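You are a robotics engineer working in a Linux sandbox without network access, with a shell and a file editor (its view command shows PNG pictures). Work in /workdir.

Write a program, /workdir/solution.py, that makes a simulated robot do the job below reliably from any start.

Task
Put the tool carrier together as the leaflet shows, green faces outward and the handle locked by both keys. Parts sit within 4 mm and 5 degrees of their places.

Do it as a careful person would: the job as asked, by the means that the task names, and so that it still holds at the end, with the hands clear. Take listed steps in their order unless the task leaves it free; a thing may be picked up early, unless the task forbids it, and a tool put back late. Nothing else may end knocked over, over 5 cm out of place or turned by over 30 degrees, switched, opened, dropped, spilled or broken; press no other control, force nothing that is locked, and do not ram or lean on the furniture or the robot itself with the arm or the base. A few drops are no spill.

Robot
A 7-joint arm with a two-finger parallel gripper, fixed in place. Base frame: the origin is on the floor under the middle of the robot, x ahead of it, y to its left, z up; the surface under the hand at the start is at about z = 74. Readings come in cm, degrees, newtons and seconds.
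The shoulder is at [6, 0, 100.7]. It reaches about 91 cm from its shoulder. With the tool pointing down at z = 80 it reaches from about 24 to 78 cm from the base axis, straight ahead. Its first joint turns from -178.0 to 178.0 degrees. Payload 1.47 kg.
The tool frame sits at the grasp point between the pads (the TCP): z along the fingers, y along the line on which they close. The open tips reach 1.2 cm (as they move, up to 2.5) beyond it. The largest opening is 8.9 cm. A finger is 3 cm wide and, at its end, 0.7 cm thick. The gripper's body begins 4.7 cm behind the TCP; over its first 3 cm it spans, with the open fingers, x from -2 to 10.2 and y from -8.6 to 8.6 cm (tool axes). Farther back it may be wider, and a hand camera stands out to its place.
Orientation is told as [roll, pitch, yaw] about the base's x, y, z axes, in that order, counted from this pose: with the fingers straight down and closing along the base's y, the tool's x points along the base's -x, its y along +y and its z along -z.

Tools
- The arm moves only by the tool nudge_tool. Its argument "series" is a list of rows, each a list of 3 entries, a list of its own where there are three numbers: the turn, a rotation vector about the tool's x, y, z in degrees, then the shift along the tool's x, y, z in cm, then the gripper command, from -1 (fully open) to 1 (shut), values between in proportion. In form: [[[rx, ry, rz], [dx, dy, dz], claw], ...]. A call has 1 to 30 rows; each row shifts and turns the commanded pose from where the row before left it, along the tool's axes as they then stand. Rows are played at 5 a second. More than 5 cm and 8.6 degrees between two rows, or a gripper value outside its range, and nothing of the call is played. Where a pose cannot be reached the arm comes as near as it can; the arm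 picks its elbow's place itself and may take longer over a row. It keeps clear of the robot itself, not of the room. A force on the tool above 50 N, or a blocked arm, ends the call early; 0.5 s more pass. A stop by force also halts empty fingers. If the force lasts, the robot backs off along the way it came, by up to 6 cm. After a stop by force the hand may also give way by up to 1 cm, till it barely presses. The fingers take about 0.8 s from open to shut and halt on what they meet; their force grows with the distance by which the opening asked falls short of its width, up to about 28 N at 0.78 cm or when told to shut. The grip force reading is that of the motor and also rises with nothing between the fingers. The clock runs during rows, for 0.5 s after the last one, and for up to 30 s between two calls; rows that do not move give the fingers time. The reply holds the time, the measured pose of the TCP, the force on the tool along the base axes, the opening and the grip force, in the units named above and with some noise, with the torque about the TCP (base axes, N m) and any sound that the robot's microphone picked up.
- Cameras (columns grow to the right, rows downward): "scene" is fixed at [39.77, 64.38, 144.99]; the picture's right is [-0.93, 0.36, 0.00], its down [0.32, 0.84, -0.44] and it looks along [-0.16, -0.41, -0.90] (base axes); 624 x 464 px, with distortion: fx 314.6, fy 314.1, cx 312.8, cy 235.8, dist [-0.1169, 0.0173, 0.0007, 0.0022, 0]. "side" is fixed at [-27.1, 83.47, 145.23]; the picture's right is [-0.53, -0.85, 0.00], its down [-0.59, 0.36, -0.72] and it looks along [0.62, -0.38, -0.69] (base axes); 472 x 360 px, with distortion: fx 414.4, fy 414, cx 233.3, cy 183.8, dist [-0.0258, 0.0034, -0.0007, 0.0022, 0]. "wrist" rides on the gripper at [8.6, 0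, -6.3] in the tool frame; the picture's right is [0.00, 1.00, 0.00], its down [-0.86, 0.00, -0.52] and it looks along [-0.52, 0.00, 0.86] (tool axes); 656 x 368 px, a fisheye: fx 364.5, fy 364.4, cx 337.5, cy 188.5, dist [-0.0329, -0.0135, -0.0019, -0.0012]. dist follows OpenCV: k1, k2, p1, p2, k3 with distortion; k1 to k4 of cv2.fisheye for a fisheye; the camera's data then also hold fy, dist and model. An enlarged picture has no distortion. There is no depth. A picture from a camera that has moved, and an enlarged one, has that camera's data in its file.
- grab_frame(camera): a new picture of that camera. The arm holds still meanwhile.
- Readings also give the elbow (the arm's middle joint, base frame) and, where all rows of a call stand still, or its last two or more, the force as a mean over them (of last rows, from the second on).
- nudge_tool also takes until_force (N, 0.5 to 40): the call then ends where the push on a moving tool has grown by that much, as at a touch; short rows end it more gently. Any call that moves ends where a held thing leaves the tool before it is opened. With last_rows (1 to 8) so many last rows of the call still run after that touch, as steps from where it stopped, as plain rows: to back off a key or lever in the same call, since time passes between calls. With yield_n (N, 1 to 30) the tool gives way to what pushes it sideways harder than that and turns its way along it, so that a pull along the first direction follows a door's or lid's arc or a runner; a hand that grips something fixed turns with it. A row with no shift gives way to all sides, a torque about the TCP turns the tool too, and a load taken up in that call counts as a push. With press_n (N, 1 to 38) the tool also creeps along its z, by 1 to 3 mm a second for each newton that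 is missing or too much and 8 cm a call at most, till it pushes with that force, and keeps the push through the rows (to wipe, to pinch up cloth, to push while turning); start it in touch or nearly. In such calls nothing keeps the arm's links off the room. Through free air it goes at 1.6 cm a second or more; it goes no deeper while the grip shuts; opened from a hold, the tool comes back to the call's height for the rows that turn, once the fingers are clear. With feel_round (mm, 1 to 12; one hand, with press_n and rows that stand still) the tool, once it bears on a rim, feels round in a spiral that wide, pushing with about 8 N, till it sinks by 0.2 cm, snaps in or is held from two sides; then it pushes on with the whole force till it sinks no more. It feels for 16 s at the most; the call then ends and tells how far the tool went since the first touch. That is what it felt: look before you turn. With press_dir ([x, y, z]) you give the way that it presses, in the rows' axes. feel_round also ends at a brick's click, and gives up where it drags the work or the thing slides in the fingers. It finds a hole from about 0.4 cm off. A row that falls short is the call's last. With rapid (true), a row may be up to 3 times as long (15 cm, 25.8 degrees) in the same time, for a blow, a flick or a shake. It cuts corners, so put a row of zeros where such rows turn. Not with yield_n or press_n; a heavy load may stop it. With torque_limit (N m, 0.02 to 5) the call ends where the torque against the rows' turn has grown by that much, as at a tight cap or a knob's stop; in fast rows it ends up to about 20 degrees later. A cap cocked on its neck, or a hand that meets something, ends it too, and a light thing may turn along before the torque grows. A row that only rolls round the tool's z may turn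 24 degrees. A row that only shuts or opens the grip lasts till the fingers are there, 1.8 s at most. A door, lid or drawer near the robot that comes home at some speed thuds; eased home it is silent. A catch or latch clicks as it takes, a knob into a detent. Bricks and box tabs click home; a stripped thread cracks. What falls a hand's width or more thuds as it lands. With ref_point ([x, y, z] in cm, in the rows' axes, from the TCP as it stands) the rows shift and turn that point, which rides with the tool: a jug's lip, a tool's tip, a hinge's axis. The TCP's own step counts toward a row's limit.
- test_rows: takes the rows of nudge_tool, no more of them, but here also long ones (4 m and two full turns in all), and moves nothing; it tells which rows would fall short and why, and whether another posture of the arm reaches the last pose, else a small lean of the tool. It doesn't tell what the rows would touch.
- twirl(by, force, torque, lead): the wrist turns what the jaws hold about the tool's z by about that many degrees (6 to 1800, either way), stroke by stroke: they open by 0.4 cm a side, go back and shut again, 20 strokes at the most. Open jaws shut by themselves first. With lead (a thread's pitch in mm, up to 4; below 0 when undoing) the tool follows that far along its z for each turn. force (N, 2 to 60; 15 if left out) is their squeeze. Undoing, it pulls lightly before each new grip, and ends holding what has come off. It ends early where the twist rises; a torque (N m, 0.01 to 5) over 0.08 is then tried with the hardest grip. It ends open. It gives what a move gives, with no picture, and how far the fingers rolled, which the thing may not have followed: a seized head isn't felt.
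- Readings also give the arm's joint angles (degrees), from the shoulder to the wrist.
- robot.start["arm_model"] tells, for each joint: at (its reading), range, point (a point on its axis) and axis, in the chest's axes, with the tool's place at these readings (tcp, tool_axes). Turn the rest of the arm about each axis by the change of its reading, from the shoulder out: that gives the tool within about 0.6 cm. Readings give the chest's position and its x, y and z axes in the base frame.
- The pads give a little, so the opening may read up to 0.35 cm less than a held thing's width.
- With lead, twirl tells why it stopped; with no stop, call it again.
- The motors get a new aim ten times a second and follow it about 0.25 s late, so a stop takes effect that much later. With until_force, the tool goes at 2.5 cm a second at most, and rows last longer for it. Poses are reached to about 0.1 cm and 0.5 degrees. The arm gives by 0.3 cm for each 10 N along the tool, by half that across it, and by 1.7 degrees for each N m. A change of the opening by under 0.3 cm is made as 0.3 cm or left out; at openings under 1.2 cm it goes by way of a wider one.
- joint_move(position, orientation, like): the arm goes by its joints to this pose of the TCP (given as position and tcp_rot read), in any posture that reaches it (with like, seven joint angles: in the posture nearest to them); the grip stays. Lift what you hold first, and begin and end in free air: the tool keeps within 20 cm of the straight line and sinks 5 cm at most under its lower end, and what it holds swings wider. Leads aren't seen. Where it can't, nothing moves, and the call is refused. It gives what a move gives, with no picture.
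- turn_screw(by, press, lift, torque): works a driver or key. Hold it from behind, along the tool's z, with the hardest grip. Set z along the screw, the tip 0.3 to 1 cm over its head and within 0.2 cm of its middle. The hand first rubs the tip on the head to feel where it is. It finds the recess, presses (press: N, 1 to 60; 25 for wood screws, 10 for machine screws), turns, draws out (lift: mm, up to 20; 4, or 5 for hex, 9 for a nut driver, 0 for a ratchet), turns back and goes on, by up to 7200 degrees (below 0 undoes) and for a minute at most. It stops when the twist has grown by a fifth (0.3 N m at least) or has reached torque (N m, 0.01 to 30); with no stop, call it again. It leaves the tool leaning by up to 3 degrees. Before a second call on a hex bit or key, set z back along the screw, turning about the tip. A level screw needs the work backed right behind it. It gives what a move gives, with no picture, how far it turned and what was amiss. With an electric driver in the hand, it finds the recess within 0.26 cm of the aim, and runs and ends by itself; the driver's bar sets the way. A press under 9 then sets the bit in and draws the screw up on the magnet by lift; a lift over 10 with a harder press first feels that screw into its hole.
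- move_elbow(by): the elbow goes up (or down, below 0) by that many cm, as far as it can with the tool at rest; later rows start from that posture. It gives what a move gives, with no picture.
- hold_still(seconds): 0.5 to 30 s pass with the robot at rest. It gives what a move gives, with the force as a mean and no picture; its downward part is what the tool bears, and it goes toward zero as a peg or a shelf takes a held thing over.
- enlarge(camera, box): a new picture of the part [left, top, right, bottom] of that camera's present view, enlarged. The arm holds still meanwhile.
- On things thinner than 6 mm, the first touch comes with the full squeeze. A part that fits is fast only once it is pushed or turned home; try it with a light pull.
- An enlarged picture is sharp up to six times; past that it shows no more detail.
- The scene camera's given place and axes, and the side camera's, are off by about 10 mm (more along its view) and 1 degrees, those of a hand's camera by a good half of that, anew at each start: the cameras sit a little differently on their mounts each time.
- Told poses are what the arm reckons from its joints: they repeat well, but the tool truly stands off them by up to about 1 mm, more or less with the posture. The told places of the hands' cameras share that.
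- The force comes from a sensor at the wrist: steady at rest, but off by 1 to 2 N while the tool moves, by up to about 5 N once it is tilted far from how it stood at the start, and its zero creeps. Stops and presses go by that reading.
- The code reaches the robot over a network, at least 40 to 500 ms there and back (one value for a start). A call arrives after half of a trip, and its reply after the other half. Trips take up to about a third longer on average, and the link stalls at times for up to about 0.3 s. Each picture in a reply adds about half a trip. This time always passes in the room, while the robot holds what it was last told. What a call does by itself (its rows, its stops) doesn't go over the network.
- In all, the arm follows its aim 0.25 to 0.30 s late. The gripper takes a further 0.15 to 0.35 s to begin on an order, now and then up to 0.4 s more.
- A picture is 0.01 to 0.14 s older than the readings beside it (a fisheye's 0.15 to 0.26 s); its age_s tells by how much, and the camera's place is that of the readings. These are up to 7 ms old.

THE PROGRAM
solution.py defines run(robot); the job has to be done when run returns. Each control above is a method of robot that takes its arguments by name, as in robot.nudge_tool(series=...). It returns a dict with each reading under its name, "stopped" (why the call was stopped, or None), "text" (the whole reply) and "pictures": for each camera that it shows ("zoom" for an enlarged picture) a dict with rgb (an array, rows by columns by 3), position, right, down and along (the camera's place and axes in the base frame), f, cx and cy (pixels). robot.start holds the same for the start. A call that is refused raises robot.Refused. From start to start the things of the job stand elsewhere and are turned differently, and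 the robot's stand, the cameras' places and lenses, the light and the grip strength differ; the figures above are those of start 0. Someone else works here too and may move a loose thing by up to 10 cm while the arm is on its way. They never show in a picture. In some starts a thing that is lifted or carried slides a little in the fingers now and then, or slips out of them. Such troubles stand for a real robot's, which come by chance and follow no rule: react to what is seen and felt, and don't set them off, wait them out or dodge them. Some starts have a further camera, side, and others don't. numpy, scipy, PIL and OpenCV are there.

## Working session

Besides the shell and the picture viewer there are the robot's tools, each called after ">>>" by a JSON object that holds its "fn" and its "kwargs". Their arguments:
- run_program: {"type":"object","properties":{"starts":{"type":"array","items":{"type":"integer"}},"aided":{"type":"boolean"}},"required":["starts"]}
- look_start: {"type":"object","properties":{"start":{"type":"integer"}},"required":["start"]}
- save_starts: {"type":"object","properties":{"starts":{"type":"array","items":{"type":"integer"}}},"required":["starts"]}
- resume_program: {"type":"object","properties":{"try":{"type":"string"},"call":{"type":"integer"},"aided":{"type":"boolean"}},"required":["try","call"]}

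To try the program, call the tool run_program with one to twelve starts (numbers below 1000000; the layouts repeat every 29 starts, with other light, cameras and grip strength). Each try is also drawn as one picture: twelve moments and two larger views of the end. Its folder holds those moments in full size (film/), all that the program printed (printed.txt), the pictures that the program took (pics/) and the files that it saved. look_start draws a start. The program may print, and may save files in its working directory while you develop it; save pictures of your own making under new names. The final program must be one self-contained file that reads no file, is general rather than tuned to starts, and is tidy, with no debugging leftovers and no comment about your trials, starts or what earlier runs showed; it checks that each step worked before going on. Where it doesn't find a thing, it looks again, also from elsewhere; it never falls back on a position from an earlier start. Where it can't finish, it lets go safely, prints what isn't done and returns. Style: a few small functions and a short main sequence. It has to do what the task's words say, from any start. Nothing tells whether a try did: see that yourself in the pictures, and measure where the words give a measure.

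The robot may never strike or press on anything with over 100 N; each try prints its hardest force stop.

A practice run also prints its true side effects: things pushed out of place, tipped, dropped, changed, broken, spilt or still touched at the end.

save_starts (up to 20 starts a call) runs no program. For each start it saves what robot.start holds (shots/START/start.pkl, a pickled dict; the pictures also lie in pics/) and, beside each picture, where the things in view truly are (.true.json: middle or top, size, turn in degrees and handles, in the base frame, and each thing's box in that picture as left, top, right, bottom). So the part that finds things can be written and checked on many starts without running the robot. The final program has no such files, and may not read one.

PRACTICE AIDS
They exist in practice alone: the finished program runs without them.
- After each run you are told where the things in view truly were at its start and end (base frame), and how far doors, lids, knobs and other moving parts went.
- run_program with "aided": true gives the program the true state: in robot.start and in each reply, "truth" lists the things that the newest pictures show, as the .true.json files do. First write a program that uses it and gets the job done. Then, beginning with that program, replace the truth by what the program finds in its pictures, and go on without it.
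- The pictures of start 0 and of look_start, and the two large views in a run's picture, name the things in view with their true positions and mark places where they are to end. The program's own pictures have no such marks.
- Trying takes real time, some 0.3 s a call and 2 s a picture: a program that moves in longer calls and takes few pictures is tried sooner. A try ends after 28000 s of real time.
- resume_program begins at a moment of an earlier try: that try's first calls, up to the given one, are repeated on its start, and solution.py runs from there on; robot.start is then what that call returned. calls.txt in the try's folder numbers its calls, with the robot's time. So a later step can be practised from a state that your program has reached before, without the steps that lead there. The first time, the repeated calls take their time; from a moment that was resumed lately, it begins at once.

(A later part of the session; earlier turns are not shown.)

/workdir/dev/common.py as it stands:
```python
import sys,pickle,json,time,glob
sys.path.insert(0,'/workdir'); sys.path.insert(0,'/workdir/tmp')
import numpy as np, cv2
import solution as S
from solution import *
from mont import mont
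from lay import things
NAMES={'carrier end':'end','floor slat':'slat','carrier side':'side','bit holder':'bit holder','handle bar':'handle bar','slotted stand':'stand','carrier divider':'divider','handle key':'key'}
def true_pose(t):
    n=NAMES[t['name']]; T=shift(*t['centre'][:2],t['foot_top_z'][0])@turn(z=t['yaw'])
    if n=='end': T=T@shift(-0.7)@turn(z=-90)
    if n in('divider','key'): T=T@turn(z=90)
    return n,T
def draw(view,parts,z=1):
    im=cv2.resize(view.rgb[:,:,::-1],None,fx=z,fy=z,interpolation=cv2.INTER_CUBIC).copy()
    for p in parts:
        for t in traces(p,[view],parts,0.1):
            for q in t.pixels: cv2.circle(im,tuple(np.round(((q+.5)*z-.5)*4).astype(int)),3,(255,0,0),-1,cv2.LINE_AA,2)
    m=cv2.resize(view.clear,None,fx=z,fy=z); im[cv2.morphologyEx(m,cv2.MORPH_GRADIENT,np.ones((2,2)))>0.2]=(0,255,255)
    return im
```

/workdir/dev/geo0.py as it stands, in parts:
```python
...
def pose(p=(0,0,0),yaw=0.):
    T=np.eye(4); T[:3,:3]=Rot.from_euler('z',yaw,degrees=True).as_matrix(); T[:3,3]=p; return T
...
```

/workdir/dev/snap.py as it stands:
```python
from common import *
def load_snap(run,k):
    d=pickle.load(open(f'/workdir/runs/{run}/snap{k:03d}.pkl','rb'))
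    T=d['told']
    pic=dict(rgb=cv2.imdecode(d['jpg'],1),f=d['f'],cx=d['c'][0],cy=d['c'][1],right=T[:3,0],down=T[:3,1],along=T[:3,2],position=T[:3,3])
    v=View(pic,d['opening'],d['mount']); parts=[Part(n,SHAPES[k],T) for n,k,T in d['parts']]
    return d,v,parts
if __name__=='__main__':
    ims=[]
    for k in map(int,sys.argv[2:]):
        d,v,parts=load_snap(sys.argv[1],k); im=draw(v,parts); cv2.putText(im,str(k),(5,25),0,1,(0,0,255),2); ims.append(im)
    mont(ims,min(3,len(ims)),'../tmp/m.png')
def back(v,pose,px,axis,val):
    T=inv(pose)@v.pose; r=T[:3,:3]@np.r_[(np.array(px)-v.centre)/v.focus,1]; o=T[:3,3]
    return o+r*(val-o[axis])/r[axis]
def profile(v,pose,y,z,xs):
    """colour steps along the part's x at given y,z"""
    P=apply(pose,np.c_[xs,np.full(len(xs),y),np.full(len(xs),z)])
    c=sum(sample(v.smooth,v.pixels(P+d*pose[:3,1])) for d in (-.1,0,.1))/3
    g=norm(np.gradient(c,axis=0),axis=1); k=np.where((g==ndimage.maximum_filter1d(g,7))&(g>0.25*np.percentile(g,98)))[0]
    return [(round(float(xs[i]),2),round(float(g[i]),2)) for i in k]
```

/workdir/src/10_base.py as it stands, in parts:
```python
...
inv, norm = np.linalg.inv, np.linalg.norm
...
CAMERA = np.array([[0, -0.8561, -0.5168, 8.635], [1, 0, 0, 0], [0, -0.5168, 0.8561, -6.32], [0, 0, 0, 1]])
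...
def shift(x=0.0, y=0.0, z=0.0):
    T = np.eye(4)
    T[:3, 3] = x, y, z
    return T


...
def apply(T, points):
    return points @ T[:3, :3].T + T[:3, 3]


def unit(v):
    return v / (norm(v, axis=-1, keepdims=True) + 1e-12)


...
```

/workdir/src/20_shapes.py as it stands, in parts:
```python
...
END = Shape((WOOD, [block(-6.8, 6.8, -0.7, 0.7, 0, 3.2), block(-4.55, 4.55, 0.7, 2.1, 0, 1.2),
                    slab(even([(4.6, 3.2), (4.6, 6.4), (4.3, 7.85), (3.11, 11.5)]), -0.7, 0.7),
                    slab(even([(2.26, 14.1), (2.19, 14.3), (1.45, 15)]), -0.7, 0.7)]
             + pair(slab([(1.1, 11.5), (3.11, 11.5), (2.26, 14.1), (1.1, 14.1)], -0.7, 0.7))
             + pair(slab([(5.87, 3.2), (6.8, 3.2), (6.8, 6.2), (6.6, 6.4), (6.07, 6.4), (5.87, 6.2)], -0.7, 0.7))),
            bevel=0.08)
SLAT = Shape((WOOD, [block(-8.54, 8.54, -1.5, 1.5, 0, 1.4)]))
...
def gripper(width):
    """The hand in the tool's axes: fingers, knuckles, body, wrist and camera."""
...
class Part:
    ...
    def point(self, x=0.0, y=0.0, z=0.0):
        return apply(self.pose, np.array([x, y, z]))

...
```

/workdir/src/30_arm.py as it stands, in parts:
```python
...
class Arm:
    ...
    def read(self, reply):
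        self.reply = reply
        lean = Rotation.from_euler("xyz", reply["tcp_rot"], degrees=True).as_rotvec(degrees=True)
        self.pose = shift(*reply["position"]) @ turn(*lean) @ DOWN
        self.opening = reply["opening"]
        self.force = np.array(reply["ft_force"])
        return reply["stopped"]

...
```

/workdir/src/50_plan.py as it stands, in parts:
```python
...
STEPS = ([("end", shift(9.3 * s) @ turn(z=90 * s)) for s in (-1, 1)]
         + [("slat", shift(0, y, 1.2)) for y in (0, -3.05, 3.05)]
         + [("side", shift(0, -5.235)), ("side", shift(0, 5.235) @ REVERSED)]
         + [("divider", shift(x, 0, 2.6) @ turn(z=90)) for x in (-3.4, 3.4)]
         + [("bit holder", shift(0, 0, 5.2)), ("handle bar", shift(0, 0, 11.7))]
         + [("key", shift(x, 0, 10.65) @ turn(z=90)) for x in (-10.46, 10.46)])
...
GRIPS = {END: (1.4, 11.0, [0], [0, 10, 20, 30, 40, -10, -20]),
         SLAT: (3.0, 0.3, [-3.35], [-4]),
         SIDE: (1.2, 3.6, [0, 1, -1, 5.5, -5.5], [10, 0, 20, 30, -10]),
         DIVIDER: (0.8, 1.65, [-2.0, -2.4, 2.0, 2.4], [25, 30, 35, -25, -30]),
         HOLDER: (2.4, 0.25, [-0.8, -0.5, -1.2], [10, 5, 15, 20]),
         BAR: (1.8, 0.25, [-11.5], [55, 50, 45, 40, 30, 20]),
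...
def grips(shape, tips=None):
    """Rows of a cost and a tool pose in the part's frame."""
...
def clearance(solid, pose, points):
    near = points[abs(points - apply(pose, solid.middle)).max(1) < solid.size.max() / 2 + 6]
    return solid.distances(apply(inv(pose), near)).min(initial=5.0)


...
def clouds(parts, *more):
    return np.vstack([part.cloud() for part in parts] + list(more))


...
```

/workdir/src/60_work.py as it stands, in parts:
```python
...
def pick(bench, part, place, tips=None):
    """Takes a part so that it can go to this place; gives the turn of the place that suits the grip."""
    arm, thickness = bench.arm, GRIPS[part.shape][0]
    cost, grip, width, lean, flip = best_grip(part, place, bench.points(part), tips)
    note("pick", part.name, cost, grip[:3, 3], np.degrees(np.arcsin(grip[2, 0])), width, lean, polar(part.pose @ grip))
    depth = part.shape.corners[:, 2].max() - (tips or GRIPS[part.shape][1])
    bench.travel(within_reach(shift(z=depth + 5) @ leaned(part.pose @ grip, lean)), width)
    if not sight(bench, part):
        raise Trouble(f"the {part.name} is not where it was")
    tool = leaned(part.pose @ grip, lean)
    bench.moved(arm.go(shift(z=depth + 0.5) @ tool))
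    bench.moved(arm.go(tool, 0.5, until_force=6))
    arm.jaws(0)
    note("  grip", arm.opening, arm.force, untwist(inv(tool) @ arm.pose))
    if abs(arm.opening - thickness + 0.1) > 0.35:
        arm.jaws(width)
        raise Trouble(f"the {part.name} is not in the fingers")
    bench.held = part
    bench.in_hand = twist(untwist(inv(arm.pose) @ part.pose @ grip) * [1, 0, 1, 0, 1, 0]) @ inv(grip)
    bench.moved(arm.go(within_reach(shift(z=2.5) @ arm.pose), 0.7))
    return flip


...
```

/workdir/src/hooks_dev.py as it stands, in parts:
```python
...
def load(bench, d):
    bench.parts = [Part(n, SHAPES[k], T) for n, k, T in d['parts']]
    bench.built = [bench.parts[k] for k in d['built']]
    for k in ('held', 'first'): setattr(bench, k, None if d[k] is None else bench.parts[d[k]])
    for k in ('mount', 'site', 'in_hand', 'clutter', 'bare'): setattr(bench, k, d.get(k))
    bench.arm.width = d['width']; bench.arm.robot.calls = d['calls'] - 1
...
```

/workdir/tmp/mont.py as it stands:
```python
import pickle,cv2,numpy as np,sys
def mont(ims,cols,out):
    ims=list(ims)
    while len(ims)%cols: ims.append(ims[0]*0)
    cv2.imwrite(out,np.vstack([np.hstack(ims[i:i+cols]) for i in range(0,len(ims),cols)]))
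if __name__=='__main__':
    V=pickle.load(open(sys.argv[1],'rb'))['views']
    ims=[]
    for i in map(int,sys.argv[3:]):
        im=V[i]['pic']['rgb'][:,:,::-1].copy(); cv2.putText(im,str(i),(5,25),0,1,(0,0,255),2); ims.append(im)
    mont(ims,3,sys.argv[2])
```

```bash
cd /workdir/dev; sed -n '/state 2/,$p' ../runs/025_start3/log.txt | grep -v "   go\|refit\|STOP" | cut -c1-150 | head -42; grep -v "   go\|refit\|STOP" ../runs/025_start5/log.txt | sed -n '/state 2/,/state 7/p' | grep "slat\|true_end\|lower\|wrig" | cut -c1-150
```

```text
== state 2 call 93 cpu 27
pick slat 0.19 [3.18 0.   2.89] -4.00 5.00 0 [-17.68  31.51  76.9   -8.04   0.56   3.96]
  sight slat 0.87 [ 0.08 -0.01 -0.    0.    0.    0.02] #9
  grip 3.00 [0.1 0.1 0.5] [-0.03 -0.01 -0.03 -0.21  0.1  -0.1 ]
  measure 0.78 [-0.28  0.02  0.17 -0.   -0.34 -0.04] carrier [-0.04  0.04 -0.03  0.   -0.01  0.07] #10
   truth floor slat [0.17 0.21 0.16] tilt 0 z [0.19 0.12]
  measure 0.80 [ 0.02  0.03  0.01 -0.    0.04 -0.04] carrier [-0.01  0.04 -0.02  0.   -0.    0.18] #11
   truth floor slat [0.17 0.24 0.21] tilt 0 z [0.13 0.18]
  lower [-0.05  0.02  0.02 -0.1   0.3   0.09] [-0.2  0.1 -0.2]
  inspect end 0.80 moved [ 0.01  0.04  0.03 -0.   -0.   -0.24] off [-0.   -0.22  0.   -0.07 -0.    0.27]
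  inspect end 0.80 moved [-0.1  -0.07  0.04 -0.05  0.01 -0.21] off [ 0.   -0.22  0.01 -0.18  0.02  0.23]
  inspect slat 0.74 moved [-0.06  0.09  0.04  0.01  0.01  0.11] off [ 0.01 -0.03  0.01 -0.01 -0.01  0.36] #12
== state 3 call 114 cpu 28
pick slat 0.68 [3.18 0.   3.34] -4.00 5.00 0 [-33.2   38.77  77.36  21.66  -1.48   3.71]
  sight slat 0.87 [ 0.03 -0.01 -0.    0.    0.    0.05] #13
  grip 3.00 [-0.2 -0.2  0. ] [ 0.03  0.03 -0.01 -0.08 -0.1   0.2 ]
  measure 0.75 [-0.07  0.1  -0.   -0.01 -0.2  -0.02] carrier [ 0.   -0.05 -0.02  0.   -0.   -0.15] #14
   truth floor slat [-0.05  0.15 -0.03] tilt 0 z [0.03 0.01]
  measure 0.80 [-0.02  0.01  0.01 -0.   -0.14  0.01] carrier [-0.06  0.09 -0.02  0.   -0.01  0.12] #15
   truth floor slat [0.04 0.17 0.01] tilt 0 z [0.02 0.11]
  lower [-0.01  0.01  0.61 -0.09 -0.14 -0.08] [ 0.2 -0.2  0.5]
  wriggle [-0.04  0.09  0.56 -0.09 -0.24 -0.18] [-1.1 -0.5  5.8]
  lower [-0.05  0.09  0.58 -0.09 -0.14 -0.18] [0.3 0.1 1.2]
  wriggle [-0.12 -0.03  0.24 -0.09 -0.04 -0.18] [ 0.  -0.2 -0.3]
  lower [-0.02  0.02 -0.   -0.09 -0.04 -0.18] [ 0.  -0.2 -0.3]
  inspect end 0.80 moved [ 0.03  0.06  0.02 -0.01  0.   -0.02] off [ 0.   -0.23  0.   -0.07  0.    0.23]
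  inspect end 0.81 moved [-0.03 -0.08  0.03 -0.01  0.01  0.11] off [ 0.   -0.23  0.01 -0.2   0.03  0.33]
  inspect slat 0.78 moved [-0.09 -0.16  0.02  0.    0.   -0.44] off [ 0.02  0.16  0.01 -0.01 -0.02 -0.1 ]
  inspect slat 0.81 moved [ 0.05  0.04  0.02  0.01 -0.   -0.14] off [-0.13 -0.01 -0.   -0.01  0.   -0.16] #16
== state 4 call 139 cpu 29
pick slat 0.68 [3.18 0.   3.34] -4.00 5.00 0 [ -8.05  43.12  77.34 -42.71   2.71   2.94]
  sight slat 0.85 [-0.15 -0.02 -0.01  0.    0.    0.08] #17
  grip 3.00 [ 0.1 -0.4 -0.1] [ 0.06 -0.06 -0.04  0.11  0.1   0.21]
  measure 0.81 [-0.08 -0.05 -0.02 -0.   -0.06 -0.07] carrier [ 0.02  0.04 -0.    0.    0.   -0.19] #18
   truth floor slat [-0.05  0.07 -0.04] tilt 0 z [0.   0.03]
  measure 0.81 [-0.01  0.   -0.01  0.    0.03  0.01] carrier [ 0.08 -0.02 -0.04  0.    0.01  0.05] #19
   truth floor slat [-0.02  0.05 -0.07] tilt 0 z [-0.04 -0.01]
  lower [ 0.09 -0.02  0.66 -0.   -0.23 -0.12] [ 0.1 -0.2  0.2]
  wriggle [-0.01 -0.06  0.59 -0.1  -0.23 -0.32] [-1.3  0.4  5.6]
  lower [-0.   -0.08  0.58 -0.3  -0.33 -0.34] [-0.1 -0.3  1.4]
  wriggle [-0.1  -0.06  0.55 -0.6  -0.53 -0.36] [ 0.1 -0.3  5. ]
  lower [-0.12 -0.05  0.56 -0.6  -0.53 -0.36] [-0.1 -0.2  0.8]
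pick slat 0.23 [3.18 0.   2.89] -4.00 5.00 0 [ 54.38  62.08  76.89 -92.93   3.99  -0.2 ]
  sight slat 0.87 [ 0.05 -0.03  0.   -0.    0.    0.05] #9
   truth floor slat [-0.05 -0.02  0.01] tilt 0 z [-0.04 -0.04]
   truth floor slat [-0.12 -0.03 -0.03] tilt 0 z [0.02 0.01]
  lower [-0.    0.05  0.12  0.1   0.16 -0.14] [-0.6  0.1  0.5]
  inspect slat 0.67 moved [-0.01 -0.04  0.02 -0.01  0.01  0.01] off [-0.03 -0.    0.    0.01 -0.01 -0.01] #12
pick slat 0.67 [-3.18  0.    3.34] -4.00 5.00 0 [29.8  37.3  77.34 41.22 -2.64  3.01]
  sight slat 0.86 [ 0.02 -0.02 -0.   -0.   -0.   -0.04] #13
   truth floor slat [-0.11  0.06  0.01] tilt 0 z [0.02 0.  ]
   truth floor slat [-0.13  0.09 -0.04] tilt 0 z [-0.02 -0.06]
  lower [ 0.05  0.04 -0.05  0.09  0.1  -0.08] [-0.3 -0.1 -0.5]
  inspect slat 0.72 moved [ 0.14 -0.07 -0.    0.   -0.01 -0.03] off [-0.17  0.02 -0.    0.01  0.01  0.04]
  inspect slat 0.72 moved [-0.1   0.01 -0.   -0.    0.01 -0.03] off [-0.09 -0.04 -0.   -0.    0.01  0.05] #16
pick slat 0.70 [-3.18  0.    3.34] -4.00 5.00 0 [ 7.11 44.75 77.33 33.87 -2.23  3.32]
  sight slat 0.87 [-0.04 -0.   -0.   -0.   -0.    0.02] #17
   truth floor slat [-0.06 -0.02  0.01] tilt 0 z [0.01 0.  ]
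   truth floor slat [-0.05  0.03 -0.  ] tilt 0 z [ 0.   -0.01]
  lower [ 0.06 -0.01  0.04  0.1  -0.01 -0.3 ] [-0.3  0.  -0.3]
  inspect slat 0.70 moved [ 0.06  0.    0.02 -0.01  0.    0.06] off [-0.19  0.08  0.    0.02  0.    0.12]
  inspect slat 0.71 moved [-0.05 -0.09  0.01  0.01 -0.    0.08] off [-0.1  -0.07 -0.01  0.01  0.01  0.14]
  inspect slat 0.79 moved [ 0.03  0.06  0.01 -0.01  0.    0.14] off [ 0.02 -0.   -0.    0.01 -0.    0.15] #20
push_slats -4.64 4.57
true_end [-0.06 -0.29  0.02 -0.2   0.01 -0.44]
  lower [-0.02 -0.02  0.1  -0.15  0.01  0.15] [0.2 0.6 0.1]
  inspect slat 0.70 moved [ 0.13 -0.02 -0.02 -0.    0.01  0.13] off [-0.15  0.08  0.01  0.02 -0.01  0.15]
  inspect slat 0.76 moved [ 0.04 -0.02 -0.02 -0.   -0.02  0.06] off [ 0.1  -0.11 -0.01  0.01 -0.01  0.11]
  inspect slat 0.69 moved [ 0.05 -0.02 -0.02  0.    0.02  0.17] off [ 0.15 -0.01  0.    0.   -0.02  0.22] #21
true_end [ 0.    0.02  0.01 -0.1   0.01  0.36]
  lower [ 0.1   0.03  0.13 -0.02 -0.06  0.19] [-0.6 -0.4  0.4]
  inspect slat 0.77 moved [0.04 0.06 0.07 0.01 0.02 0.22] off [-0.15  0.08  0.01 -0.01 -0.04  0.08]
  inspect slat 0.71 moved [-0.02 -0.09  0.07 -0.02 -0.02  0.29] off [ 0.1  -0.15  0.   -0.03 -0.03  0.11]
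  inspect slat 0.69 moved [0.05 0.06 0.07 0.02 0.02 0.23] off [ 0.16 -0.01  0.   -0.03 -0.04  0.16]
  lower [-0.08 -0.05  0.04 -0.12 -0.02  0.02] [-0.3 -0.1  0.5]
  inspect slat 0.79 moved [ 0.03 -0.04  0.07 -0.01  0.    0.2 ] off [-0.16  0.09  0.02 -0.01 -0.03  0.08]
  inspect slat 0.67 moved [-0.01  0.04  0.07  0.   -0.    0.3 ] off [ 0.1  -0.14  0.   -0.03 -0.03  0.2 ]
  inspect slat 0.56 moved [ 0.09 -0.02  0.07 -0.    0.    0.76] off [ 0.09 -0.02  0.   -0.04 -0.04  0.73]
```

```bash
cd /workdir/dev; cat > t_bar.py <<'E'
from common import *
log=pickle.load(open('../runs/%s/calls.pkl'%sys.argv[1],'rb')); a0,a1=map(int,sys.argv[2:4])
for i,(k,a,r) in enumerate(log):
    if a0<=i+1<=a1:
        if k=='enlarge':
            E=[t for t in r['truth'] if t['name']=='carrier end']; B=[t for t in r['truth'] if t['name']=='handle bar']
            if len(E)==2 and B:
                c=(np.array(E[0]['centre'])+E[1]['centre'])/2; u=unit(np.subtract(E[1]['centre'],E[0]['centre'])); d=B[0]['centre']-c
                print(i+1,'short %.2f y %.2f z %.2f'%(abs(d@u),d@np.cross([0,0,1],u),d[2]+81.5),B[0]['foot_top_z'],'c',c[:2].round(2))
        elif 'series' in a and ('until_force' in a): print('    ',i+1,len(a['series']),r['ft_force'],r['torque'],(r['stopped'] or '')[:18])
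E
python3 t_bar.py 025_start5 300 358
```

```text
     300 16 [0.1, 0.2, -0.3] [-0.03, 0.01, 0.03] 
301 short 14.96 y 0.03 z 86.70 [85.3, 88.0] c [58.05 27.7 ]
     303 21 [0.4, 0.1, 0.1] [-0.03, 0.0, 0.03] 
304 short 10.01 y 0.01 z 86.80 [85.4, 88.1] c [58.05 27.7 ]
     306 22 [0.1, 0.3, 0.1] [-0.08, 0.0, 0.03] 
307 short 4.55 y 0.01 z 86.90 [85.5, 88.3] c [58.05 27.7 ]
     309 17 [0.0, 0.2, 0.2] [-0.05, 0.02, 0.04] stopped in row 14:
310 short 4.24 y 0.07 z 87.00 [85.3, 88.7] c [57.95 28.6 ]
     312 13 [0.5, -1.8, 0.0] [-0.06, 0.01, 0.0] 
313 short 3.50 y 0.02 z 86.95 [85.5, 88.6] c [57.9 29. ]
     315 17 [1.1, -1.8, 0.0] [-0.03, 0.02, -0.01] 
316 short 3.37 y 0.04 z 86.90 [85.6, 88.4] c [57.85 29.3 ]
     318 16 [0.5, -1.2, -0.3] [-0.08, 0.0, 0.03] 
319 short 3.41 y 0.01 z 86.95 [85.6, 88.4] c [57.8 29.6]
     321 16 [0.4, -1.1, -1.3] [-0.03, 0.01, -0.03] 
322 short 3.36 y 0.03 z 86.85 [85.6, 88.1] c [57.75 29.9 ]
     324 16 [0.4, 0.1, 0.3] [-0.05, 0.0, 0.01] 
325 short 2.84 y -0.04 z 86.80 [85.6, 87.9] c [57.75 29.7 ]
     327 7 [0.2, -1.6, 3.9] [-0.04, -0.01, 0.06] 
328 short 2.28 y -0.02 z 86.80 [85.7, 88.0] c [57.75 29.85]
     330 9 [0.3, 1.1, 2.7] [-0.06, -0.01, 0.01] stopped in row 6: 
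331 short 2.28 y -0.02 z 86.80 [85.6, 88.0] c [57.75 29.65]
     333 5 [-0.2, 0.1, 3.8] [0.0, 0.02, 0.06] 
334 short 2.18 y -0.04 z 86.80 [85.6, 88.0] c [57.75 29.75]
     336 8 [0.4, 0.0, 2.9] [-0.03, 0.0, 0.07] stopped in row 5: 
337 short 2.89 y -0.03 z 86.80 [85.6, 88.0] c [57.75 29.75]
     339 21 [-0.7, -0.3, 3.6] [-0.05, 0.04, 0.1] stopped in row 9: 
340 short 3.44 y 0.02 z 86.80 [85.6, 88.0] c [57.7 29.7]
     342 17 [0.9, -2.1, 2.4] [-0.02, -0.03, -0.02] 
343 short 3.43 y -0.01 z 86.90 [85.5, 88.5] c [57.65 30.25]
     345 17 [0.2, -1.6, -0.5] [-0.03, -0.01, -0.03] 
346 short 2.96 y -0.06 z 86.85 [85.7, 88.1] c [57.7  30.25]
     348 21 [0.3, -0.1, -2.0] [-0.07, 0.0, 0.0] 
349 short 1.74 y -0.05 z 86.80 [85.7, 88.2] c [57.8  29.85]
     351 10 [-0.4, 0.3, -0.2] [-0.07, 0.0, 0.02] 
352 short 0.92 y -0.06 z 86.80 [85.6, 87.9] c [57.8 29.6]
     354 7 [0.1, 0.2, -0.1] [-0.07, 0.0, 0.0] 
355 short 0.00 y 0.00 z 86.80 [85.7, 87.9] c [57.8 29.6]
```

```bash
cd /workdir/dev; cat > t1.py <<'E'
from snap import *
log=pickle.load(open('../runs/025_start5/calls.pkl','rb'))
en=[(i+1,r) for i,(k,a,r) in enumerate(log) if k=='enlarge' and i+1>=286]
for k,(n,r) in zip(range(43,66),[e for e in en if e[0]>=289]):
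    d,v,parts=load_snap('025_start5',k); b=parts[d['held']]
    B=[t for t in r['truth'] if t['name']=='handle bar'][0]; E=[t for t in r['truth'] if t['name']=='carrier end']
    s=np.sign(inv(d['in_hand'])[0,3])
    print(k,n,'est tail/mid/tip z',np.array([b.point(s*x,0,1.1)[2] for x in (12,0,-12)]).round(2),'true',B['centre'][2],B['foot_top_z'],B['tilt'],[(e['tilt'],e['foot_top_z']) for e in E], 'est car z %.2f'%parts[d['built'][0]].pose[2,3])
E
python3 t1.py
```

```text
43 289 est tail/mid/tip z [86.75 86.64 86.52] true 86.7 [85.4, 88.0] 1 [(0, [74.0, 89.0]), (0, [74.0, 89.0])] est car z 74.03
44 292 est tail/mid/tip z [87.09 86.91 86.72] true 86.8 [85.7, 88.0] 0 [(0, [74.0, 89.0]), (0, [74.0, 89.0])] est car z 73.98
45 295 est tail/mid/tip z [86.79 86.71 86.64] true 86.7 [85.5, 87.9] 1 [(0, [74.0, 89.0]), (0, [74.0, 89.0])] est car z 73.95
46 298 est tail/mid/tip z [86.85 86.71 86.57] true 86.8 [85.5, 88.0] 0 [(0, [74.0, 89.0]), (0, [74.0, 89.0])] est car z 73.94
47 301 est tail/mid/tip z [86.6  86.57 86.55] true 86.7 [85.3, 88.0] 1 [(0, [74.0, 89.0]), (0, [74.0, 89.0])] est car z 73.92
48 304 est tail/mid/tip z [86.68 86.7  86.73] true 86.8 [85.4, 88.1] 1 [(0, [74.0, 89.0]), (0, [74.0, 89.0])] est car z 73.94
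49 307 est tail/mid/tip z [86.76 86.88 87.  ] true 86.9 [85.5, 88.3] 1 [(0, [74.0, 89.0]), (0, [74.0, 89.0])] est car z 73.94
50 310 est tail/mid/tip z [86.63 86.81 86.98] true 87.0 [85.3, 88.7] 3 [(0, [74.0, 89.0]), (0, [74.0, 89.0])] est car z 73.95
51 313 est tail/mid/tip z [86.79 86.93 87.06] true 87.0 [85.5, 88.6] 2 [(1, [74.0, 89.0]), (4, [74.1, 89.2])] est car z 74.03
52 316 est tail/mid/tip z [86.83 86.93 87.03] true 87.0 [85.6, 88.4] 2 [(1, [74.0, 89.1]), (5, [74.1, 89.2])] est car z 74.07
53 319 est tail/mid/tip z [86.82 86.92 87.02] true 87.0 [85.6, 88.4] 1 [(1, [74.0, 89.1]), (5, [74.0, 89.2])] est car z 74.13
54 322 est tail/mid/tip z [87.1  87.04 86.98] true 86.9 [85.6, 88.1] 1 [(1, [74.0, 89.1]), (1, [74.0, 89.1])] est car z 74.05
55 325 est tail/mid/tip z [86.84 86.79 86.74] true 86.8 [85.6, 87.9] 0 [(0, [74.0, 89.0]), (0, [74.0, 89.0])] est car z 73.97
56 328 est tail/mid/tip z [86.87 86.87 86.86] true 86.8 [85.7, 88.0] 0 [(1, [74.0, 89.1]), (0, [74.0, 89.0])] est car z 73.99
57 331 est tail/mid/tip z [86.82 86.85 86.89] true 86.8 [85.6, 88.0] 0 [(1, [74.0, 89.0]), (0, [74.0, 89.0])] est car z 73.99
58 334 est tail/mid/tip z [86.82 86.86 86.89] true 86.8 [85.6, 88.0] 0 [(0, [74.0, 89.0]), (0, [74.0, 89.0])] est car z 73.99
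59 337 est tail/mid/tip z [86.79 86.83 86.87] true 86.8 [85.6, 88.0] 0 [(0, [74.0, 89.0]), (0, [74.0, 89.0])] est car z 73.96
60 340 est tail/mid/tip z [86.79 86.82 86.86] true 86.8 [85.6, 88.0] 0 [(0, [74.0, 89.0]), (0, [74.0, 89.0])] est car z 73.96
61 343 est tail/mid/tip z [86.73 86.86 87.  ] true 87.0 [85.5, 88.5] 2 [(2, [74.0, 89.1]), (5, [74.1, 89.3])] est car z 74.07
62 346 est tail/mid/tip z [86.9  86.91 86.91] true 86.9 [85.7, 88.1] 0 [(2, [74.0, 89.1]), (4, [74.0, 89.2])] est car z 74.15
63 349 est tail/mid/tip z [87.14 87.07 87.  ] true 86.9 [85.7, 88.2] 1 [(2, [74.1, 89.2]), (2, [74.0, 89.1])] est car z 74.07
64 352 est tail/mid/tip z [86.86 86.78 86.7 ] true 86.8 [85.6, 87.9] 0 [(0, [74.0, 89.0]), (0, [74.0, 89.0])] est car z 73.97
65 355 est tail/mid/tip z [86.82 86.74 86.66] true 86.8 [85.7, 87.9] 0 [(0, [74.0, 89.0]), (0, [74.0, 89.0])] est car z 73.96
```

```bash
cd /workdir/dev; cat > t1.py <<'E'
from common import *
ends=[Part('e',END,STEPS[0][1]),Part('e',END,STEPS[1][1]@shift(y=-0.3))]
pts=clouds(ends)
for pitch in (-4,-8,-11,-14,-18):
    row=[]
    for off in np.arange(-3,-6.6,-0.35):
        S.GRIPS[SLAT]=(3.0,0.3,[off],[pitch]); g=next(grips(SLAT))[1]
        room=min(clearance(gripper(3.6),shift(0.15,0,1.2+z)@g,pts) for z in (0,1,2,4,6,8))
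        # angle of near end's top edge below the optical axis
        cam=g@CAMERA; p=apply(inv(cam),np.array([[8.54,0,1.4]]))[0]
        row.append('%.2f:%.2f/%.0f'%(off,room,np.degrees(np.arctan2(p[1],p[2]))))
    print(pitch,' '.join(row))
E
python3 t1.py
```

```text
-4 -3.00:0.19/29 -3.35:0.43/28 -3.70:0.21/28 -4.05:-0.12/27 -4.40:-0.45/27 -4.75:-0.75/26 -5.10:-1.09/25 -5.45:-1.23/25 -5.80:-1.08/24 -6.15:-0.94/23 -6.50:-1.19/22
-8 -3.00:-0.24/27 -3.35:-0.02/27 -3.70:0.20/26 -4.05:0.45/26 -4.40:0.28/25 -4.75:-0.03/25 -5.10:-0.29/24 -5.45:-0.62/24 -5.80:-0.97/23 -6.15:-1.19/22 -6.50:-1.19/22
-11 -3.00:-0.62/26 -3.35:-0.36/26 -3.70:-0.10/25 -4.05:0.12/25 -4.40:0.35/24 -4.75:0.48/24 -5.10:0.19/23 -5.45:-0.05/23 -5.80:-0.38/22 -6.15:-0.70/22 -6.50:-1.01/21
-14 -3.00:-0.84/25 -3.35:-0.60/25 -3.70:-0.36/24 -4.05:-0.15/24 -4.40:0.04/24 -4.75:0.28/23 -5.10:0.53/23 -5.45:0.44/22 -5.80:0.13/21 -6.15:-0.17/21 -6.50:-0.46/20
-18 -3.00:-0.97/24 -3.35:-0.89/23 -3.70:-0.76/23 -4.05:-0.51/23 -4.40:-0.26/22 -4.75:-0.07/22 -5.10:0.18/21 -5.45:0.44/21 -5.80:0.70/20 -6.15:0.51/20 -6.50:0.22/19
```

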